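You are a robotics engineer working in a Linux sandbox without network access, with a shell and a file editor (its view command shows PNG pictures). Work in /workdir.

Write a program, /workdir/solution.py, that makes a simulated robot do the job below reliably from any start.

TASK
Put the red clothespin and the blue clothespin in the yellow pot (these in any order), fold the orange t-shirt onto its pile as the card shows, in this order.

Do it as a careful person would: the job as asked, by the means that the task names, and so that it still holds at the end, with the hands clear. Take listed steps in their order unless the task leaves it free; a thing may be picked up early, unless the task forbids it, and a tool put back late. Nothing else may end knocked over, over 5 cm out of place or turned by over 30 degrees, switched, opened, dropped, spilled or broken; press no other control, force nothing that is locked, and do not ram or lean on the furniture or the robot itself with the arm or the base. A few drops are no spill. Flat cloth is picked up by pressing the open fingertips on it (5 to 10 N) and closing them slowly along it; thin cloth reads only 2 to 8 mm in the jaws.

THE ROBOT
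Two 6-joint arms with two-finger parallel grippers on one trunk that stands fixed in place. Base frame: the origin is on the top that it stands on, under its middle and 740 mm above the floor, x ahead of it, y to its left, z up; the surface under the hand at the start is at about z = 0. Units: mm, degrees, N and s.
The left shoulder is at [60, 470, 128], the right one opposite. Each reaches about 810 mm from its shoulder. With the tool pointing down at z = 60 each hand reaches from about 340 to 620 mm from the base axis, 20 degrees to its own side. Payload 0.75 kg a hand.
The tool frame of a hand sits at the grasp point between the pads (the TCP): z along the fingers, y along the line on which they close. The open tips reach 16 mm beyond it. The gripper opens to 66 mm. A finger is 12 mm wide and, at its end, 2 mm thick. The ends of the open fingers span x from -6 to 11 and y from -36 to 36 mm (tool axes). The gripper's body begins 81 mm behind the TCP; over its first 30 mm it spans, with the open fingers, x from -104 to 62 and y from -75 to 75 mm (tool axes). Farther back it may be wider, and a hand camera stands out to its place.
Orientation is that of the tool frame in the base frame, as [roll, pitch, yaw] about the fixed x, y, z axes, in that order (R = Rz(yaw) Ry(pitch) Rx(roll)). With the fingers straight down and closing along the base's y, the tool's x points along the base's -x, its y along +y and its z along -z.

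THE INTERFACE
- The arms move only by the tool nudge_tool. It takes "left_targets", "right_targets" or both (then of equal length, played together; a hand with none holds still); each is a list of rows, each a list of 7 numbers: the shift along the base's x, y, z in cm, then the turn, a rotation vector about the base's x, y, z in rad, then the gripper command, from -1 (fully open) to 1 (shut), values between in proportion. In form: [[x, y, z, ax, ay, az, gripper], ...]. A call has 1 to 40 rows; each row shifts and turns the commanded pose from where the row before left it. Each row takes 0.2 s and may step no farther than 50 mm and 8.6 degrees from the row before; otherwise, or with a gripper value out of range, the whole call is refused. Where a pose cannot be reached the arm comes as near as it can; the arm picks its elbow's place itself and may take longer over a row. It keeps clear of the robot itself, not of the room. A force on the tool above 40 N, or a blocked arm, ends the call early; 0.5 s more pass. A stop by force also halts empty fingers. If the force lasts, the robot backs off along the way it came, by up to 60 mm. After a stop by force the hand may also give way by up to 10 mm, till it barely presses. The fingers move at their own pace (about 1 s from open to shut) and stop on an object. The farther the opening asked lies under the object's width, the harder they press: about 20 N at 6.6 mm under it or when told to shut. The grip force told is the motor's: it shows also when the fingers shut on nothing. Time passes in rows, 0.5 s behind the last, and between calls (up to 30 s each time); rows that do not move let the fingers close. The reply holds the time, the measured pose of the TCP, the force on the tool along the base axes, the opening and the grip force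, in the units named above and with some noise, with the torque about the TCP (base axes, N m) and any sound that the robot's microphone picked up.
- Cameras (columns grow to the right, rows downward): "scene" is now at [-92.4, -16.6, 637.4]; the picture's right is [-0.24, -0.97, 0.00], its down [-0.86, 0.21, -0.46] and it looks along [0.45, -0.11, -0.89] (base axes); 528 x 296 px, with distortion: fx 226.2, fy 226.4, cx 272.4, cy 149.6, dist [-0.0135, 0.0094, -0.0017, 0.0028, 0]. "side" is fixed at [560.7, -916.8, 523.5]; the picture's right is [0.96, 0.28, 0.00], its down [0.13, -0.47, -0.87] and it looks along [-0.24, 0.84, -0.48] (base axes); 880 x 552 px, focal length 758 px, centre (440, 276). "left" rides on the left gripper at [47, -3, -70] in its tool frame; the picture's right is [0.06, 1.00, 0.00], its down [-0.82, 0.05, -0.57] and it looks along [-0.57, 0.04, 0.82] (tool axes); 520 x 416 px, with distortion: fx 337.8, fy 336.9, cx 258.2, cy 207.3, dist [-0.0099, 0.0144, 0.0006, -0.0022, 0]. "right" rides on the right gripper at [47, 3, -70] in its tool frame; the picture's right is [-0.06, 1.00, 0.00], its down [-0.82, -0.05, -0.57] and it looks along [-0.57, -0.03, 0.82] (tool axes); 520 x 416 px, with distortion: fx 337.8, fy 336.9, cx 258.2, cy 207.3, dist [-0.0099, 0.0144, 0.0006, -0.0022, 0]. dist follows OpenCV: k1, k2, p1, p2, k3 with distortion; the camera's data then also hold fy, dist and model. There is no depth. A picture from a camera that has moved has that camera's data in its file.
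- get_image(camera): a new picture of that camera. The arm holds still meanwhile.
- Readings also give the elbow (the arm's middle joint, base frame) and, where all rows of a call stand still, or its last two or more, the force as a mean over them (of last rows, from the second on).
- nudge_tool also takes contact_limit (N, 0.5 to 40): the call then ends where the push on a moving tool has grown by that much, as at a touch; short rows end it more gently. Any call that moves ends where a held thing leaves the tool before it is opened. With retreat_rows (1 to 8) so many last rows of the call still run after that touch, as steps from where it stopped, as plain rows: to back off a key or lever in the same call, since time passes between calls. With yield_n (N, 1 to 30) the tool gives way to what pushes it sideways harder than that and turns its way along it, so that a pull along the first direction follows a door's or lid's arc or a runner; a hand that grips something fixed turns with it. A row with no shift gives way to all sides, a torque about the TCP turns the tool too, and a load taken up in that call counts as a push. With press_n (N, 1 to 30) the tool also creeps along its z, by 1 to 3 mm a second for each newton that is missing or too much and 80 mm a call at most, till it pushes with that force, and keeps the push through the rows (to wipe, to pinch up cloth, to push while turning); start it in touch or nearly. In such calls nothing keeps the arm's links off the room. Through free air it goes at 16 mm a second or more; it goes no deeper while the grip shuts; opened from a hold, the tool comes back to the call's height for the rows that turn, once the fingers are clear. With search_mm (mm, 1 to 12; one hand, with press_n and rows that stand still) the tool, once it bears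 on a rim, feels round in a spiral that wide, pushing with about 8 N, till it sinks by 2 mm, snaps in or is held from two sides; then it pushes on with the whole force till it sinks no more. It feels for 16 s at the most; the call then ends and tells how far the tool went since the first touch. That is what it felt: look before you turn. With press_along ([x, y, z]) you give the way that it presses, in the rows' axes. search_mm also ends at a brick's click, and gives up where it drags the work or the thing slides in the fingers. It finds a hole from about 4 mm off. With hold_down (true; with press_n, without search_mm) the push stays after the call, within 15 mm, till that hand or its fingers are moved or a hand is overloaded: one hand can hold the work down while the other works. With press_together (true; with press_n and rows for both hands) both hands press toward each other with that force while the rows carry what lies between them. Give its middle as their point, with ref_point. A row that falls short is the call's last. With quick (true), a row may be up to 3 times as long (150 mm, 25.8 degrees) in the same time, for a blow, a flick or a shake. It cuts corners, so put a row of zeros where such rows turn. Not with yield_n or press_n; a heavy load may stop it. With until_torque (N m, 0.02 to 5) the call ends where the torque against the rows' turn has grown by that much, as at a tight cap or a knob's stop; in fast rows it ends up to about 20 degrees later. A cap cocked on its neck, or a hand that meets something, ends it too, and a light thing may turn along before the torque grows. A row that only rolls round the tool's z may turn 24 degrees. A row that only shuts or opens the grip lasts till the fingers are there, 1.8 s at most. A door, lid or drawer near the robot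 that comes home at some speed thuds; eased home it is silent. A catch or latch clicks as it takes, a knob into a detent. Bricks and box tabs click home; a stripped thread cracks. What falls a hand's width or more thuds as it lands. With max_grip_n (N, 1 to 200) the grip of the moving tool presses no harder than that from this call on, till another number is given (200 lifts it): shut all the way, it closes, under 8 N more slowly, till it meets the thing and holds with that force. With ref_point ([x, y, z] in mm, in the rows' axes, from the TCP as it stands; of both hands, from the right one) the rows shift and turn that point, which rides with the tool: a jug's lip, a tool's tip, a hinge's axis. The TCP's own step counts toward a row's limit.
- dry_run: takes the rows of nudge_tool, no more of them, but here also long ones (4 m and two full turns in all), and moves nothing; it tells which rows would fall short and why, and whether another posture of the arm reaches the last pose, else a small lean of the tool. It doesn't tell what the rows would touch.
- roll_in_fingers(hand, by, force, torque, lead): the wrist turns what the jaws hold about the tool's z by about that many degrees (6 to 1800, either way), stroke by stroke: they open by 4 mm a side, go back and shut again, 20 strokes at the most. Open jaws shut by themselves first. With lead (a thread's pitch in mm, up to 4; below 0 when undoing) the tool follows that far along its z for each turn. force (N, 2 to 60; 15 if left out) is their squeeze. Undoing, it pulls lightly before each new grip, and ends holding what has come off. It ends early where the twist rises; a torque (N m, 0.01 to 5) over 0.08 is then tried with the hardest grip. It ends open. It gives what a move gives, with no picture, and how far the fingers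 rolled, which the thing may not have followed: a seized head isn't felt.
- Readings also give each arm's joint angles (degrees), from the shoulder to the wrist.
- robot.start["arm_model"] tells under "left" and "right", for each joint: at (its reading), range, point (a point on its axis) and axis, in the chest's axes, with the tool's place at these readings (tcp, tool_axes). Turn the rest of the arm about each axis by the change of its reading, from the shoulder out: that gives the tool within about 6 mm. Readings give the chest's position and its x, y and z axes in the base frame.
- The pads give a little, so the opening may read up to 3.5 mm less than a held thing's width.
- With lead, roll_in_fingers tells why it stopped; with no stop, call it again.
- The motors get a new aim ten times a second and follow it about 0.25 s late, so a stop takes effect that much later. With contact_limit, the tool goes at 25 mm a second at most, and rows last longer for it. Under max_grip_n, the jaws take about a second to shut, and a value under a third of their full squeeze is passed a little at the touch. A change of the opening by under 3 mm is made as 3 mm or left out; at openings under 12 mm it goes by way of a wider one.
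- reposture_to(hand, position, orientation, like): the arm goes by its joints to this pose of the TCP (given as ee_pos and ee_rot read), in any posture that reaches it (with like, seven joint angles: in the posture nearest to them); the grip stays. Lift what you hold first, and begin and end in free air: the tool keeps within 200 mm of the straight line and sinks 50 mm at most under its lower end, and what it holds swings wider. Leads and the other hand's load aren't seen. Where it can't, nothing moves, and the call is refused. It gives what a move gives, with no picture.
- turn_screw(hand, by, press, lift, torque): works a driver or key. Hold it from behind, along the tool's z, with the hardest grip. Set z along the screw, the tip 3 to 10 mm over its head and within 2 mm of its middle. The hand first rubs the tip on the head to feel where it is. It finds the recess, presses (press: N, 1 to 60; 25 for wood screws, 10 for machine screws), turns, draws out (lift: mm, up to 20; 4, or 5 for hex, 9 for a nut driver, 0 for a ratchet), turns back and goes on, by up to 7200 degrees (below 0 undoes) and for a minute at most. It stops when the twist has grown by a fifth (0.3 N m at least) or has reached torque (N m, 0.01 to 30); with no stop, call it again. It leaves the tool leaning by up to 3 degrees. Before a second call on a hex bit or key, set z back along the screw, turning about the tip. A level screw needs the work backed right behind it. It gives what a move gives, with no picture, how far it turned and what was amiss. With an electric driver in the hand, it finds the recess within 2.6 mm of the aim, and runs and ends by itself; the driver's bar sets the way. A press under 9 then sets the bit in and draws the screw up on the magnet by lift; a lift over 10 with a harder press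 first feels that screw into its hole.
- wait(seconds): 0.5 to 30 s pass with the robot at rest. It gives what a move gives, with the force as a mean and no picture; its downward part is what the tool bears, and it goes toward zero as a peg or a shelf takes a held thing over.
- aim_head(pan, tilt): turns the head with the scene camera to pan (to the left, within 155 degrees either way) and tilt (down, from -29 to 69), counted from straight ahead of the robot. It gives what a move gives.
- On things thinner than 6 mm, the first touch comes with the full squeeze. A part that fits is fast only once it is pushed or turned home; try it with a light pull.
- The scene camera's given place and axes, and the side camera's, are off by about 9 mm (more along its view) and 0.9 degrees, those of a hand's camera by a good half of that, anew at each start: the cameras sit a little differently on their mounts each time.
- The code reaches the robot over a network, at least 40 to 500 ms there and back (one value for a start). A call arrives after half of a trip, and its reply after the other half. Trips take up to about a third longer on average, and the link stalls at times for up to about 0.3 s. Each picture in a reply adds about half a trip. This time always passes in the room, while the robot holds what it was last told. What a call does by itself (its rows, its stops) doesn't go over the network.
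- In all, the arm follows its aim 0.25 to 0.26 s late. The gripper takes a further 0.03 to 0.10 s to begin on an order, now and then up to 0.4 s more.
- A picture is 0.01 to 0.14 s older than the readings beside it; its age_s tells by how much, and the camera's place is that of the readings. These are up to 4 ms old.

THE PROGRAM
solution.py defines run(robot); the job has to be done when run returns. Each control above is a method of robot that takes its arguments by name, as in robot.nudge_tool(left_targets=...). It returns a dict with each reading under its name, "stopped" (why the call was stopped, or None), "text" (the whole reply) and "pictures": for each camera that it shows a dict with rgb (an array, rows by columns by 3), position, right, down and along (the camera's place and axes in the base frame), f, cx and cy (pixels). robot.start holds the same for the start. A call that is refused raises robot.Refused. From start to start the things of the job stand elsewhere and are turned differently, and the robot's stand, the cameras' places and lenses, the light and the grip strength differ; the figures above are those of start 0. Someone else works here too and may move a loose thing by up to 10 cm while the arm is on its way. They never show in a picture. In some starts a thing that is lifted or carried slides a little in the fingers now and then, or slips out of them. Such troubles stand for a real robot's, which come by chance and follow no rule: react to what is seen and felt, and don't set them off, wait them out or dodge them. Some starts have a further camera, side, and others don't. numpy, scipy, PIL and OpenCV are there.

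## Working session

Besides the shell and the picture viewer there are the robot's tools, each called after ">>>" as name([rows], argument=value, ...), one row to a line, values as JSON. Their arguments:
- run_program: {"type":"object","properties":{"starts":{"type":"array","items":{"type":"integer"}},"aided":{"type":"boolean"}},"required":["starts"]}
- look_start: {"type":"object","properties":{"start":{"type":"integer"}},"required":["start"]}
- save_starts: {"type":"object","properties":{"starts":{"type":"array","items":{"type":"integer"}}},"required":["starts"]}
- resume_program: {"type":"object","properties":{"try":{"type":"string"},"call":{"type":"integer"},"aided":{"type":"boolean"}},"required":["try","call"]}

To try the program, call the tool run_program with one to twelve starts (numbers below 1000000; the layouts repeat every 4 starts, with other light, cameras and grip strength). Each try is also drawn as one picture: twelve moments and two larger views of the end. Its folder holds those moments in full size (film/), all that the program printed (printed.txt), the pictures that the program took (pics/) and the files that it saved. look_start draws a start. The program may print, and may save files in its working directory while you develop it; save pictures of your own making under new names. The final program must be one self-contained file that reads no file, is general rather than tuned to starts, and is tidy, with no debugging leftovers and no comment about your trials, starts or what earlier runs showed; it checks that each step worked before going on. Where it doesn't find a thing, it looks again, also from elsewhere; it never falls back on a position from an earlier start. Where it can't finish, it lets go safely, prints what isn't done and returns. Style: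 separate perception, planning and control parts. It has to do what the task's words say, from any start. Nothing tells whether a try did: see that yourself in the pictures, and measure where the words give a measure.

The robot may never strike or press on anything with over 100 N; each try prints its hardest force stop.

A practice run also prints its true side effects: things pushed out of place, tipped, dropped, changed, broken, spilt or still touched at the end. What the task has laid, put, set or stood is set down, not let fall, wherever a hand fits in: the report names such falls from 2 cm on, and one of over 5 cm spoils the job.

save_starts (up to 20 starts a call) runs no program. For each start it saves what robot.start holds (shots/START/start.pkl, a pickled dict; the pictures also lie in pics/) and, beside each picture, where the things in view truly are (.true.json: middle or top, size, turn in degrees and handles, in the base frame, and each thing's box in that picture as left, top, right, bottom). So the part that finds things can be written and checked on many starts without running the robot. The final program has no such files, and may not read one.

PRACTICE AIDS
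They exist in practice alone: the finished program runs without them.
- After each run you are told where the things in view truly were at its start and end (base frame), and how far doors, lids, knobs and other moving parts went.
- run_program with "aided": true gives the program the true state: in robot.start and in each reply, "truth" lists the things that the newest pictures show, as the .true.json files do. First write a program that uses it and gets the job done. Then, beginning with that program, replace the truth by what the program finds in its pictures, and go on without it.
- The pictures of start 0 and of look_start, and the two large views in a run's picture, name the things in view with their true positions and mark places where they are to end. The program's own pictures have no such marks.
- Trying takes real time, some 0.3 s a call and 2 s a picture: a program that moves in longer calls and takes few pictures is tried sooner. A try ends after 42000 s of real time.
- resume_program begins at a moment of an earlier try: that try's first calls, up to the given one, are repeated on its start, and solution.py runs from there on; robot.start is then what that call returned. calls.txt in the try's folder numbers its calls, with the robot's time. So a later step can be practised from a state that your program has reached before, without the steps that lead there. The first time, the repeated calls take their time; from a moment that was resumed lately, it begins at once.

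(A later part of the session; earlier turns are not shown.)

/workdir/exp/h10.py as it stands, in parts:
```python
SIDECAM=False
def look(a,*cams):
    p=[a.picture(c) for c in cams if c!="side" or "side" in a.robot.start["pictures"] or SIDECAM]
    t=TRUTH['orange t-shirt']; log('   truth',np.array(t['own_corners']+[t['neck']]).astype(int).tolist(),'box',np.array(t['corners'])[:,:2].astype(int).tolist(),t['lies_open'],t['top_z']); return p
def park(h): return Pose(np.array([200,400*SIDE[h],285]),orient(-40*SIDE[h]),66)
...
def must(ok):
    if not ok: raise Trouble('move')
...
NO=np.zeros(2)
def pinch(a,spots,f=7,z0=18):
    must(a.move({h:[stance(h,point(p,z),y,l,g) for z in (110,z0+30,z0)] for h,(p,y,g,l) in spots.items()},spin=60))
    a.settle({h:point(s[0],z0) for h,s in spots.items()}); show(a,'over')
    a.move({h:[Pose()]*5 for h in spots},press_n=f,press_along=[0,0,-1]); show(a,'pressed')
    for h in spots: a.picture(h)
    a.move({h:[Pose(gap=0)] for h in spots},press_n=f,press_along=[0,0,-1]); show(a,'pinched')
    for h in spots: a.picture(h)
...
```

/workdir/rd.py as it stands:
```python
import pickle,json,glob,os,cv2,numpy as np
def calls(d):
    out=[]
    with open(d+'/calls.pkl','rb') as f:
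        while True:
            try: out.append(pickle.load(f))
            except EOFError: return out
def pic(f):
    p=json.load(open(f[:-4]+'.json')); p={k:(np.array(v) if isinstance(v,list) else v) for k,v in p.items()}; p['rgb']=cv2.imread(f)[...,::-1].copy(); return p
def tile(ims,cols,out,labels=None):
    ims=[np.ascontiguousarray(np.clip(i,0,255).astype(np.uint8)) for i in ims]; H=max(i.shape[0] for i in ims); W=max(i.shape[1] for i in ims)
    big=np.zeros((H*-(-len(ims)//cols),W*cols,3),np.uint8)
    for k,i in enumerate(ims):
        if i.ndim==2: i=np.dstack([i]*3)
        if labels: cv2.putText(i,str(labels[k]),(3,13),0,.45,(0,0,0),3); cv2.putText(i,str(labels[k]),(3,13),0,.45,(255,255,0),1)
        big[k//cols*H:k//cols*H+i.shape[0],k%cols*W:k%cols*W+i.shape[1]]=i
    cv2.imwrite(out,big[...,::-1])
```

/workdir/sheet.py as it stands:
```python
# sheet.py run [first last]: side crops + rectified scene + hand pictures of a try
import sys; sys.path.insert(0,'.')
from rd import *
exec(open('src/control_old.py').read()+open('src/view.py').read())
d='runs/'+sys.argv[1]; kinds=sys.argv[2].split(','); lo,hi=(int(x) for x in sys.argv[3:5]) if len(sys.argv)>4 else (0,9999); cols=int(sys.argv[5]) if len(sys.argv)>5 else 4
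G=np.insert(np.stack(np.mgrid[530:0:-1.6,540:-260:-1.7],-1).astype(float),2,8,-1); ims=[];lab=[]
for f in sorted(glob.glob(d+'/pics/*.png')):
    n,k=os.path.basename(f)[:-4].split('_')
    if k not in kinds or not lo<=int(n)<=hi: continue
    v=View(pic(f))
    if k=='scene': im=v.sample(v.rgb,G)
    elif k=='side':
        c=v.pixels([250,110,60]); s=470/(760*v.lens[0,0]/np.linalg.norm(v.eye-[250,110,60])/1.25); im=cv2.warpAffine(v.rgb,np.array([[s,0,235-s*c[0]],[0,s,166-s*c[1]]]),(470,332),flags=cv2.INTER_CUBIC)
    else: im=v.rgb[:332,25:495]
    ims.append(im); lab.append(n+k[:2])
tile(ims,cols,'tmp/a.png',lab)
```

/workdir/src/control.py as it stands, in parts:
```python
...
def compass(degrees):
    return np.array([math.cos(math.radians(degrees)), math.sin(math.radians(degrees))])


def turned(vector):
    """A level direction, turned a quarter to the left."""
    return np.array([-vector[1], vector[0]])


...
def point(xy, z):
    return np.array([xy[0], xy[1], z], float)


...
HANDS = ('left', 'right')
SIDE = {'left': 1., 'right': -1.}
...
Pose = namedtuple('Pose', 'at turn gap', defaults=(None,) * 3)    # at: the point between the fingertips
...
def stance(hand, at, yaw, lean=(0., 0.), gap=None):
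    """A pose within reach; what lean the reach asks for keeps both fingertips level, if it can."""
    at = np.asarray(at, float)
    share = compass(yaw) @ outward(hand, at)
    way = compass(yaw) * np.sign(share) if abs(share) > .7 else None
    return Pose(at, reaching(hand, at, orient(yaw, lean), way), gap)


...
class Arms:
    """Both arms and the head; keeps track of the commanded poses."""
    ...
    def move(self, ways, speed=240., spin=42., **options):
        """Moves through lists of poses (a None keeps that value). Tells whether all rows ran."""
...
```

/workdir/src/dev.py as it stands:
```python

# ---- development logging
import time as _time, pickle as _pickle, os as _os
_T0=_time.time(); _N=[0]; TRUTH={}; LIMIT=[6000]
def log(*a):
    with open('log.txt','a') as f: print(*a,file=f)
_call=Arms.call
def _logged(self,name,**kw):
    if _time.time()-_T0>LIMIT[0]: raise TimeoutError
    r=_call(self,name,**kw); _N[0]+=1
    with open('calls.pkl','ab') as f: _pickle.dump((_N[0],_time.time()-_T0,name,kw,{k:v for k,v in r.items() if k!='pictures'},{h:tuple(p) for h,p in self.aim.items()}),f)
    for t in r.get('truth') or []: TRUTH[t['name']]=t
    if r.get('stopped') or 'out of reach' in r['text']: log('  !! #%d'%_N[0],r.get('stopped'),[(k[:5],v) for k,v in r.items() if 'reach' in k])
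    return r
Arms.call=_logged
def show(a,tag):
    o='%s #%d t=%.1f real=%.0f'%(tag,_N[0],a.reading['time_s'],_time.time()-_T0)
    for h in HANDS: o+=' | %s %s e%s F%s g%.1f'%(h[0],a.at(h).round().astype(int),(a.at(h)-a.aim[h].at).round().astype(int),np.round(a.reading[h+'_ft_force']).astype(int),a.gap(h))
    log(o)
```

View /workdir/tmp/a.png

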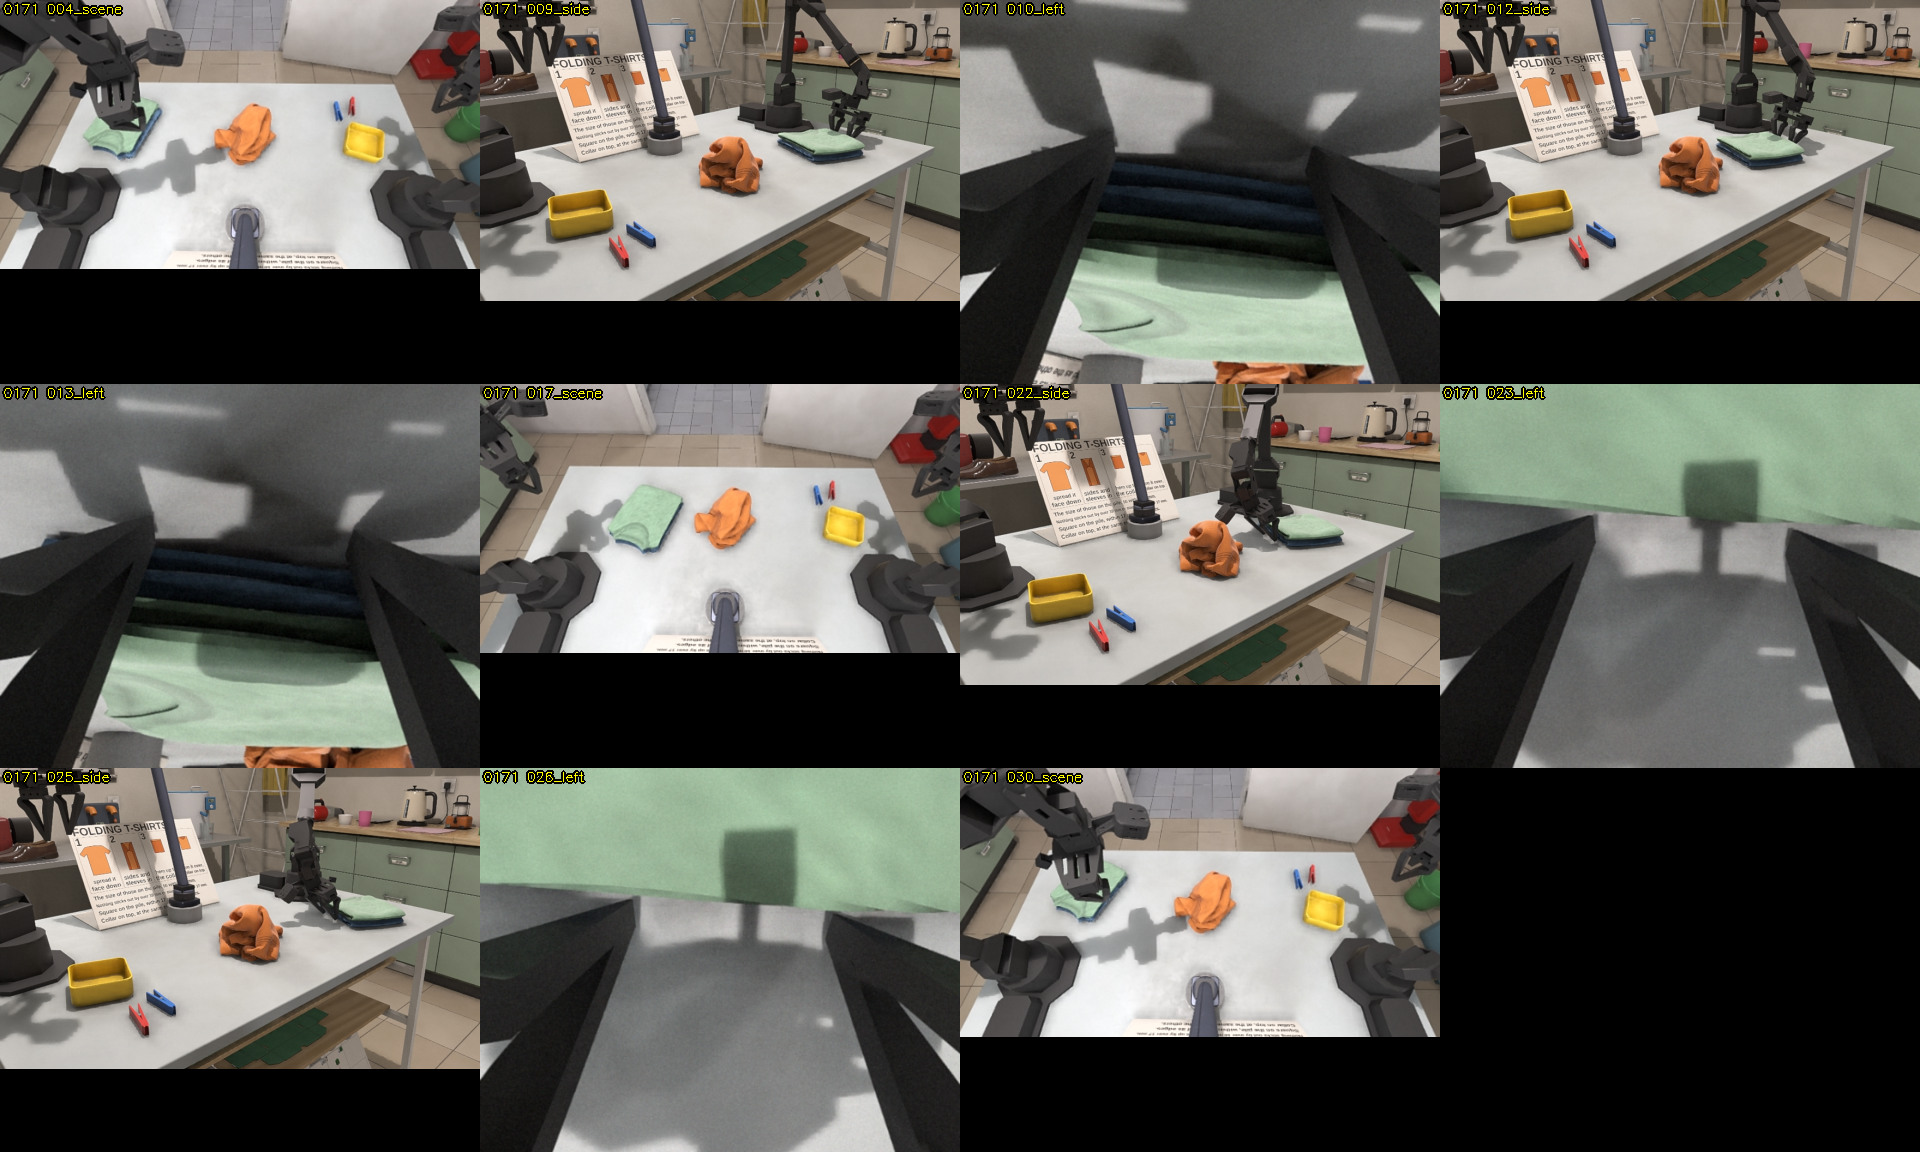

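```bash
cd /workdir
cat > exp/e15.py <<'E'
def pair(mid,z,head,half,inl,lean=NO,gap=None):
    # head: heading of the line from the left hand to the right hand
    d=compass(head)
    return {h:stance(h,point(mid-SIDE[h]*d*half,z),head,SIDE[h]*d*inl+lean,gap) for h in HANDS}
def both(a,ps,**k): return a.move({h:[p[h] for p in ps] for h in HANDS},**k)
def go(robot):
    global SIDECAM; SIDECAM=True
    a=Arms(robot); a.aim={h:park(h) for h in HANDS}
    mid=np.array([226.,5]); d=compass(7); v=turned(d); half=70; hang=218
    pinch(a,{h:(mid-SIDE[h]*d*half+v*9,7,46,SIDE[h]*d*18+v*6) for h in HANDS},z0=34)
    must(both(a,[pair(mid+v*25,90,7,half,18),pair(mid+v*60,190,7,half,18),pair(mid+v*60,hang+35,7,half,18)],speed=170)); show(a,'up'); look(a,'side','scene')
    e=np.array([165.,-60]); t=compass(0)
    must(both(a,[pair(mid+v*60+(e-t*30-mid-v*60)*f,hang+35,7-97*f,half,18) for f in (.25,.5,.75,1)],speed=170)); show(a,'there'); look(a,'side','scene')
    L=229-22; zt=hang-6
    way=[pair(e+t*L*math.sin(q),18+(zt-18)*math.cos(q),-90,half,18,-t*35*math.sin(q)**2) for q in np.radians([0,15,30,45,60,75,90])]
    must(both(a,way[:4],speed=130)); look(a,'side')
    must(both(a,way[4:],speed=130)); show(a,'laid'); look(a,'side','left','right')
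    n=point(t,0)
    a.move({h:[Pose(gap=26),Pose(a.aim[h].at+[0,0,8]+n*25),Pose(a.aim[h].at+[0,SIDE[h]*30,120]+n*40),park(h)] for h in HANDS},spin=60)
    look(a,'scene','side')
    a.move({'left':[stance('left',[270,-40,260],0,NO,66)]},speed=300,spin=60); look(a,'left')
    a.move({'left':[park('left')]},speed=300,spin=60)
E
./mk.sh src/control.py src/view.py src/see.py src/dev.py exp/h10.py exp/e15.py
```

```text
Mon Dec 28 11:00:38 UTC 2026
```

>>> resume_program(try="016_start9", call=82, aided=true)

```text
start 9: the program ran to its end; ended at 157 s after 26 calls; force stops 0; side effects: none; picture: runs/018_start9/film.png
truly, at the start (base frame, mm): red clothespin middle [408.0, -382.0, 9.0], turned 75.0 degrees; yellow pot top [251.0, -377.0, 4.0], turned 71.0 degrees; blue clothespin middle [385.0, -325.0, 9.0], turned 90.0 degrees; orange t-shirt middle [284.0, -12.0, 34.0], its own corners (two of the hem, then the upper outer ends) [[278.0, -53.0, 1.0], [258.0, -3.0, 2.0], [277.0, 103.0, 1.0], [343.0, -50.0, 1.0]], the middle of its top edge [276.0, 24.0, 44.0], 18% lying open; folded green t-shirt middle [318.0, 414.0, 31.0], turned 73.0 degrees; folded blue t-shirt middle [308.0, 412.0, 10.0], turned 70.0 degrees; pot middle [251.0, -377.0, 20.0], turned 71.0 degrees
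truly, at the end (base frame, mm): red clothespin middle [408.0, -382.0, 9.0], turned 75.0 degrees; yellow pot top [251.0, -377.0, 4.0], turned 71.0 degrees; blue clothespin middle [385.0, -325.0, 9.0], turned 90.0 degrees; orange t-shirt middle [309.0, -55.0, 14.0], its own corners (two of the hem, then the upper outer ends) [[311.0, 93.0, 2.0], [283.0, -126.0, 2.0], [290.0, -41.0, 1.0], [202.0, -21.0, 2.0]], the middle of its top edge [162.0, -98.0, 4.0], 39% lying open; folded green t-shirt middle [318.0, 414.0, 31.0], turned 73.0 degrees; pot middle [251.0, -377.0, 20.0], turned 71.0 degrees; folded blue t-shirt middle [308.0, 412.0, 10.0], turned 70.0 degrees
truly, parts that move: green mailer front wall turns from 90 (shut) to 0 (open) degrees: 0 at the start, 0 to 0 on the way, 0 at the end
```

```bash
cd /workdir; cat runs/018_start9/log.txt; cat exp/e15.py exp/h10.py
```

```text
over #2 t=125.8 real=67 | l [156   6  34] e[ 6  0 14] F[ 0 -2  3] g45.9 | r [292  21  30] e[-5 -2  1] F[ -8 -12   0] g45.9
pressed #3 t=127.4 real=96 | l [156   6  18] e[0 0 0] F[ 1 -1  3] g45.9 | r [294  25  18] e[0 0 0] F[0 1 2] g45.9
pinched #6 t=133.6 real=239 | l [157   4  12] e[0 0 0] F[1 1 9] g3.3 | r [294  25   7] e[0 0 0] F[ 1  1 10] g6.7
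up #9 t=136.5 real=317 | l [148  56 241] e[ -1   0 -12] F[ 0  7 -5] g3.0 | r [287  73 225] e[ -1   0 -28] F[ 1  4 -1] g6.3
   truth [[97, 44, 72], [283, 97, 69], [192, 83, 93], [184, 62, 36], [222, 58, 2]] box [[311, 73], [290, 129], [94, 76], [118, 7]] 0.11 253.0
there #12 t=140.4 real=395 | l [132  13 244] e[-3  3 -9] F[-2  9 -6] g3.3 | r [ 136 -128  244] e[ 1  2 -9] F[1 6 5] g4.4
   truth [[135, 57, 73], [148, -125, 79], [153, -49, 89], [140, -24, 31], [112, -89, 4]] box [[182, -140], [177, 45], [89, 25], [116, -151]] 0.11 259.0
   truth [[265, 65, 2], [278, -126, 2], [284, -52, 1], [190, -27, 7], [149, -102, 3]] box [[323, -151], [300, 74], [161, 44], [171, -171]] 0.27 163.0
laid #17 t=146.4 real=531 | l [366  10  20] e[-6  0  2] F[-10   9   8] g3.0 | r [ 367 -130   13] e[-5  0 -5] F[-8 -6  5] g4.4
   truth [[278, 75, 10], [279, -129, 2], [281, -50, 1], [190, -28, 3], [158, -107, 4]] box [[379, -147], [382, 60], [162, 44], [174, -182]] 0.37 41.0
   truth [[311, 93, 2], [283, -126, 2], [290, -41, 1], [202, -21, 2], [162, -98, 4]] box [[402, -143], [415, 61], [177, 52], [181, -174]] 0.39 48.0
   truth [[311, 93, 2], [283, -126, 2], [290, -41, 1], [202, -21, 2], [162, -98, 4]] box [[402, -143], [415, 61], [177, 52], [181, -174]] 0.39 48.0
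def pair(mid,z,head,half,inl,lean=NO,gap=None):
    # head: heading of the line from the left hand to the right hand
    d=compass(head)
    return {h:stance(h,point(mid-SIDE[h]*d*half,z),head,SIDE[h]*d*inl+lean,gap) for h in HANDS}
def both(a,ps,**k): return a.move({h:[p[h] for p in ps] for h in HANDS},**k)
def go(robot):
    global SIDECAM; SIDECAM=True
    a=Arms(robot); a.aim={h:park(h) for h in HANDS}
    mid=np.array([226.,5]); d=compass(7); v=turned(d); half=70; hang=218
    pinch(a,{h:(mid-SIDE[h]*d*half+v*9,7,46,SIDE[h]*d*18+v*6) for h in HANDS},z0=34)
    must(both(a,[pair(mid+v*25,90,7,half,18),pair(mid+v*60,190,7,half,18),pair(mid+v*60,hang+35,7,half,18)],speed=170)); show(a,'up'); look(a,'side','scene')
    e=np.array([165.,-60]); t=compass(0)
    must(both(a,[pair(mid+v*60+(e-t*30-mid-v*60)*f,hang+35,7-97*f,half,18) for f in (.25,.5,.75,1)],speed=170)); show(a,'there'); look(a,'side','scene')
    L=229-22; zt=hang-6
    way=[pair(e+t*L*math.sin(q),18+(zt-18)*math.cos(q),-90,half,18,-t*35*math.sin(q)**2) for q in np.radians([0,15,30,45,60,75,90])]
    must(both(a,way[:4],speed=130)); look(a,'side')
    must(both(a,way[4:],speed=130)); show(a,'laid'); look(a,'side','left','right')
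    n=point(t,0)
    a.move({h:[Pose(gap=26),Pose(a.aim[h].at+[0,0,8]+n*25),Pose(a.aim[h].at+[0,SIDE[h]*30,120]+n*40),park(h)] for h in HANDS},spin=60)
    look(a,'scene','side')
    a.move({'left':[stance('left',[270,-40,260],0,NO,66)]},speed=300,spin=60); look(a,'left')
    a.move({'left':[park('left')]},speed=300,spin=60)
SIDECAM=False
def look(a,*cams):
    p=[a.picture(c) for c in cams if c!="side" or "side" in a.robot.start["pictures"] or SIDECAM]
    t=TRUTH['orange t-shirt']; log('   truth',np.array(t['own_corners']+[t['neck']]).astype(int).tolist(),'box',np.array(t['corners'])[:,:2].astype(int).tolist(),t['lies_open'],t['top_z']); return p
def park(h): return Pose(np.array([200,400*SIDE[h],285]),orient(-40*SIDE[h]),66)
def run(robot):
    try: go(robot)
    except TimeoutError: log('timeout')
    except Trouble as e: log('trouble',e)
    except robot.Refused as e: log('refused',e)
def must(ok):
    if not ok: raise Trouble('move')
O=np.array([242.,-187]); VV=unit([-.155,.988]); UU=-turned(VV)
def P(u,v): return O+UU*u+VV*v
NO=np.zeros(2)
def pinch(a,spots,f=7,z0=18):
    must(a.move({h:[stance(h,point(p,z),y,l,g) for z in (110,z0+30,z0)] for h,(p,y,g,l) in spots.items()},spin=60))
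    a.settle({h:point(s[0],z0) for h,s in spots.items()}); show(a,'over')
    a.move({h:[Pose()]*5 for h in spots},press_n=f,press_along=[0,0,-1]); show(a,'pressed')
    for h in spots: a.picture(h)
    a.move({h:[Pose(gap=0)] for h in spots},press_n=f,press_along=[0,0,-1]); show(a,'pinched')
    for h in spots: a.picture(h)
PILE=np.array([318.,414]); AX=compass(-17)
def lay(a,y1,travel,hang,lean1,half=114,short=22):
    h='left'
    def pose(q,z,l=NO): return stance(h,point(q,z),y1,l)
    e=PILE-travel*half; s0=e-travel*35; zt=hang+42-6; top=zt+40
    must(a.move({h:[pose(s0,top),pose(s0,zt)]},speed=200,spin=60)); show(a,'there'); look(a,'side','scene')
    L=2*half-short
    way=[pose(e+travel*L*math.sin(t),60+(zt-60)*math.cos(t),-travel*lean1*math.sin(t)**2) for t in np.radians([0,15,30,45,60,75,90])]
    a.move({h:way[:4]},speed=130); look(a,'side')
    a.move({h:way[4:]},speed=130); show(a,'laid'); look(a,'side',h)
    n=point(travel,0); at=a.aim[h].at
    a.move({h:[Pose(gap=30),Pose(at+[0,0,10]+n*25),pose(at[:2]+travel*25,200),Pose(np.array([150,120,300.]),orient(-70),66)]},spin=60)
    look(a,'scene','side')
    a.move({h:[Pose(point(PILE+[-10,0],290),orient(0),66)]},speed=300,spin=60); look(a,h)
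def lift(a,edge,inward,yaw,hang,bite=38,gap=56,scoop=8):
    h='left'; p=edge+inward*(bite-gap/2)
    pinch(a,{h:(p,yaw,gap,inward*scoop)},z0=34)
    p=a.at(h)[:2]; top=hang+42+35
    must(a.move({h:[stance(h,point(p+inward*hang*(1-math.cos(t))*.8,10+(top-10)*math.sin(t)),yaw) for t in np.radians([25,55,90])]},speed=170)); show(a,'up'); look(a,'side','scene')
    return top
```

```bash
cd /workdir; cat src/control.py; python3 sheet.py 018_start9 scene,side,left,right 0 999 4
```

```text
import math
from collections import namedtuple

import cv2
import numpy as np
from scipy.optimize import least_squares
from scipy.spatial.transform import Rotation

# ---------------------------------------------------------------- geometry

UP = np.array([0., 0., 1.])


def norm(vector):
    return float(np.linalg.norm(vector))


def unit(vector):
    return np.asarray(vector, float) / max(norm(vector), 1e-9)


def heading(vector):
    return math.degrees(math.atan2(vector[1], vector[0]))


def compass(degrees):
    return np.array([math.cos(math.radians(degrees)), math.sin(math.radians(degrees))])


def turned(vector):
    """A level direction, turned a quarter to the left."""
    return np.array([-vector[1], vector[0]])


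def wrap(degrees, period=360.):
    return (degrees + period / 2) % period - period / 2


def point(xy, z):
    return np.array([xy[0], xy[1], z], float)


def spun(vector):
    """The matrix of a rotation vector."""
    return cv2.Rodrigues(np.asarray(vector, float))[0]


def twist_between(first, second):
    return Rotation.from_matrix(second @ first.T).as_rotvec()


# ---------------------------------------------------------------- the arms' reach

HANDS = ('left', 'right')
SIDE = {'left': 1., 'right': -1.}
OTHER = {'left': 'right', 'right': 'left'}
SHOULDER = {hand: np.array([60., 470. * SIDE[hand], 128.]) for hand in HANDS}
UPPER_ARM, FOREARM, HAND = 306., 300., 216.
TIP = 16.           # the fingertips lie this far beyond the TCP
OPENING = 66.
ROW_TIME = 0.2

Pose = namedtuple('Pose', 'at turn gap', defaults=(None,) * 3)    # at: the point between the fingertips


def leaned(turn, lean):
    """Swings the fingertips toward a level vector, by as many degrees as it is long."""
    return spun(point(-turned(lean), 0) * math.pi / 180) @ turn


def orient(yaw=0., lean=(0., 0.)):
    """Fingers down, closing across the heading yaw; then leaned."""
    return leaned(spun(UP * math.radians(yaw)) @ np.diag([-1., 1., -1.]), lean)


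def outward(hand, at):
    return unit(np.asarray(at)[:2] - SHOULDER[hand][:2])


def joints(hand, at, turn):
    """Elbow-up joint angles: base, shoulder, elbow, forearm roll, wrist pitch, tool roll."""
    wrist = at - HAND * turn[:, 2] - SHOULDER[hand]
    span = norm(wrist)
    if not 150 < span < UPPER_ARM + FOREARM - 4:
        return None
    line = math.atan2(math.hypot(*wrist[:2]), wrist[2])
    upper = line - math.acos((UPPER_ARM ** 2 + span ** 2 - FOREARM ** 2) / (2 * UPPER_ARM * span))
    fore = line + math.acos((FOREARM ** 2 + span ** 2 - UPPER_ARM ** 2) / (2 * FOREARM * span))
    base = heading(wrist)
    ahead = compass(base)
    forearm = np.array([point(ahead * math.cos(fore), -math.sin(fore)), point(turned(ahead), 0),
                        point(ahead * math.sin(fore), math.cos(fore))])
    tool = forearm @ turn
    shoulder = math.degrees(upper) - 11.3
    return np.array([base, shoulder, math.degrees(fore) - shoulder, heading((tool[0, 2], -tool[1, 2])),
                     math.degrees(math.acos(min(1., max(-1., tool[2, 2])))), heading((-tool[2, 0], -tool[2, 1]))])


def slack(hand, at, turn):
    """Degrees left before a joint's end, a straight elbow or a straight wrist."""
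    angles = joints(hand, at, turn)
    if angles is None:
        return -90.
    _, shoulder, elbow, roll, pitch, spin = angles
    return min(70 - shoulder, shoulder + 100, elbow - 34, 170 - elbow, 160 - abs(roll),
               pitch - 14, 125 - pitch, 175 - abs(spin))


def reaching(hand, at, turn, way=None):
    """The turn, leaned along a way no farther than the arm needs to get there."""
    way = outward(hand, at) if way is None else way
    best, most = turn, slack(hand, at, turn)
    for degrees in [*range(2, 100, 2), *range(-2, -40, -2)]:
        if most > 5:
            break
        tried = leaned(turn, way * degrees)
        left = slack(hand, at, tried)
        if left > most + .5:
            best, most = tried, left
    return best


def yaw_for(hand, at, closing):
    """The yaw at which the jaws close along a direction, with the wrist least rolled."""
    ahead = heading(outward(hand, at))
    return ahead + wrap(heading(closing) + 90 - ahead, 180)


def stance(hand, at, yaw, lean=(0., 0.), gap=None):
    """A pose within reach; what lean the reach asks for keeps both fingertips level, if it can."""
    at = np.asarray(at, float)
    share = compass(yaw) @ outward(hand, at)
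    way = compass(yaw) * np.sign(share) if abs(share) > .7 else None
    return Pose(at, reaching(hand, at, orient(yaw, lean), way), gap)


# ---------------------------------------------------------------- control

class Trouble(Exception):
    """A step that did not work."""


class Arms:
    """Both arms and the head; keeps track of the commanded poses."""

    def __init__(self, robot):
        self.robot = robot
        self.reading = robot.start
        self.head = tuple(robot.start['head pan, tilt'])
        self.aim = {hand: Pose(self.at(hand), self.turn(hand), OPENING if self.gap(hand) > 55 else 0.)
                    for hand in HANDS}

    def turn(self, hand):
        return Rotation.from_euler('xyz', self.reading[hand + '_ee_rot'], degrees=True).as_matrix()

    def at(self, hand):
        return np.array(self.reading[hand + '_ee_pos'], float) + TIP * self.turn(hand)[:, 2]

    def gap(self, hand):
        return self.reading[hand + '_finger_gap']

    def call(self, name, **arguments):
        reply = getattr(self.robot, name)(**arguments)
        if 'left_ee_pos' in reply:
            self.reading = reply
        return reply

    def picture(self, camera):
        return self.call('get_image', camera=camera)['pictures'][camera]

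    def face(self, pan, tilt):
        if max(abs(pan - self.head[0]), abs(tilt - self.head[1])) > 1:
            self.call('aim_head', pan=float(pan), tilt=float(tilt))
            self.head = (pan, tilt)

    @staticmethod
    def leg(starts, goals, speed, spin):
        """The poses, one row apart, by which the hands reach their goals together."""
        def between(hand, part):
            start, goal = starts[hand], goals[hand]
            at = start.at + (goal.at - start.at) * part
            turn = spun(twist_between(start.turn, goal.turn) * part) @ start.turn
            return Pose(at, reaching(hand, at, turn) if part else turn, goal.gap)

        def rows(old, new):
            step = new.at - old.at - TIP * (new.turn - old.turn)[:, 2]
            return max(norm(step) / speed, math.degrees(norm(twist_between(old.turn, new.turn))) / spin) / ROW_TIME

        fine = 3 * math.ceil(max(1e-3, *(rows(starts[hand], goals[hand]) for hand in goals)))
        path = [{hand: between(hand, part) for hand in goals} for part in np.linspace(0, 1, fine + 1)]
        spent = np.cumsum([0] + [max(1e-6, *(rows(old[hand], new[hand]) for hand in goals))
                                 for old, new in zip(path, path[1:])])
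        count = math.ceil(spent[-1] - 1e-3) or 1
        poses = []
        for place in np.interp(np.arange(1, count + 1) / count, spent / spent[-1], range(fine + 1)):
            index = min(int(place), fine - 1)
            old, new, part = path[index], path[index + 1], place - index
            poses.append({hand: Pose(old[hand].at + (new[hand].at - old[hand].at) * part,
                                     spun(twist_between(old[hand].turn, new[hand].turn) * part) @ old[hand].turn,
                                     new[hand].gap) for hand in goals})
        return poses

    def move(self, ways, speed=240., spin=42., **options):
        """Moves through lists of poses (a None keeps that value). Tells whether all rows ran."""
        if speed > 240 or spin > 42:
            options['quick'] = True
        poses = [{hand: self.aim[hand] for hand in ways}]
        for index in range(max(map(len, ways.values()))):
            goals = {hand: Pose(*(old if new is None else new for old, new in
                                  zip(poses[-1][hand], way[index] if index < len(way) else Pose())))
                     for hand, way in ways.items()}
            poses += self.leg(poses[-1], goals, speed, spin)
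        return all(self.play(poses[first:first + 40], options) for first in range(1, len(poses), 40))

    def settle(self, goals, within=3.):
        """Takes out what the soft joints leave between the fingertips and their goals."""
        misses = {hand: goal - self.at(hand) for hand, goal in goals.items()}
        ways = {hand: [Pose(self.aim[hand].at + np.clip(miss, -25, 25))]
                for hand, miss in misses.items() if np.abs(miss).max() > within}
        return not ways or self.move(ways)

    def play(self, poses, options):
        targets = {}
        for hand in poses[0]:
            track = [self.aim[hand]] + [pose[hand] for pose in poses]
            targets[hand + '_targets'] = [
                [*((new.at - old.at - TIP * (new.turn - old.turn)[:, 2]) / 10).tolist(),
                 *twist_between(old.turn, new.turn).tolist(), float(np.clip(1 - 2 * new.gap / OPENING, -1, 1))]
                for old, new in zip(track, track[1:])]
        reply = self.call('nudge_tool', **targets, **options)
        whole = not reply['stopped'] and 'out of reach' not in reply['text']
        for hand, pose in poses[-1].items():
            self.aim[hand] = pose
            if not whole:
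                self.aim[hand] = Pose(self.at(hand), self.turn(hand), pose.gap)
            elif 'press_n' in options:
                self.aim[hand] = Pose(self.at(hand), self.turn(hand), pose.gap)
        return whole
```

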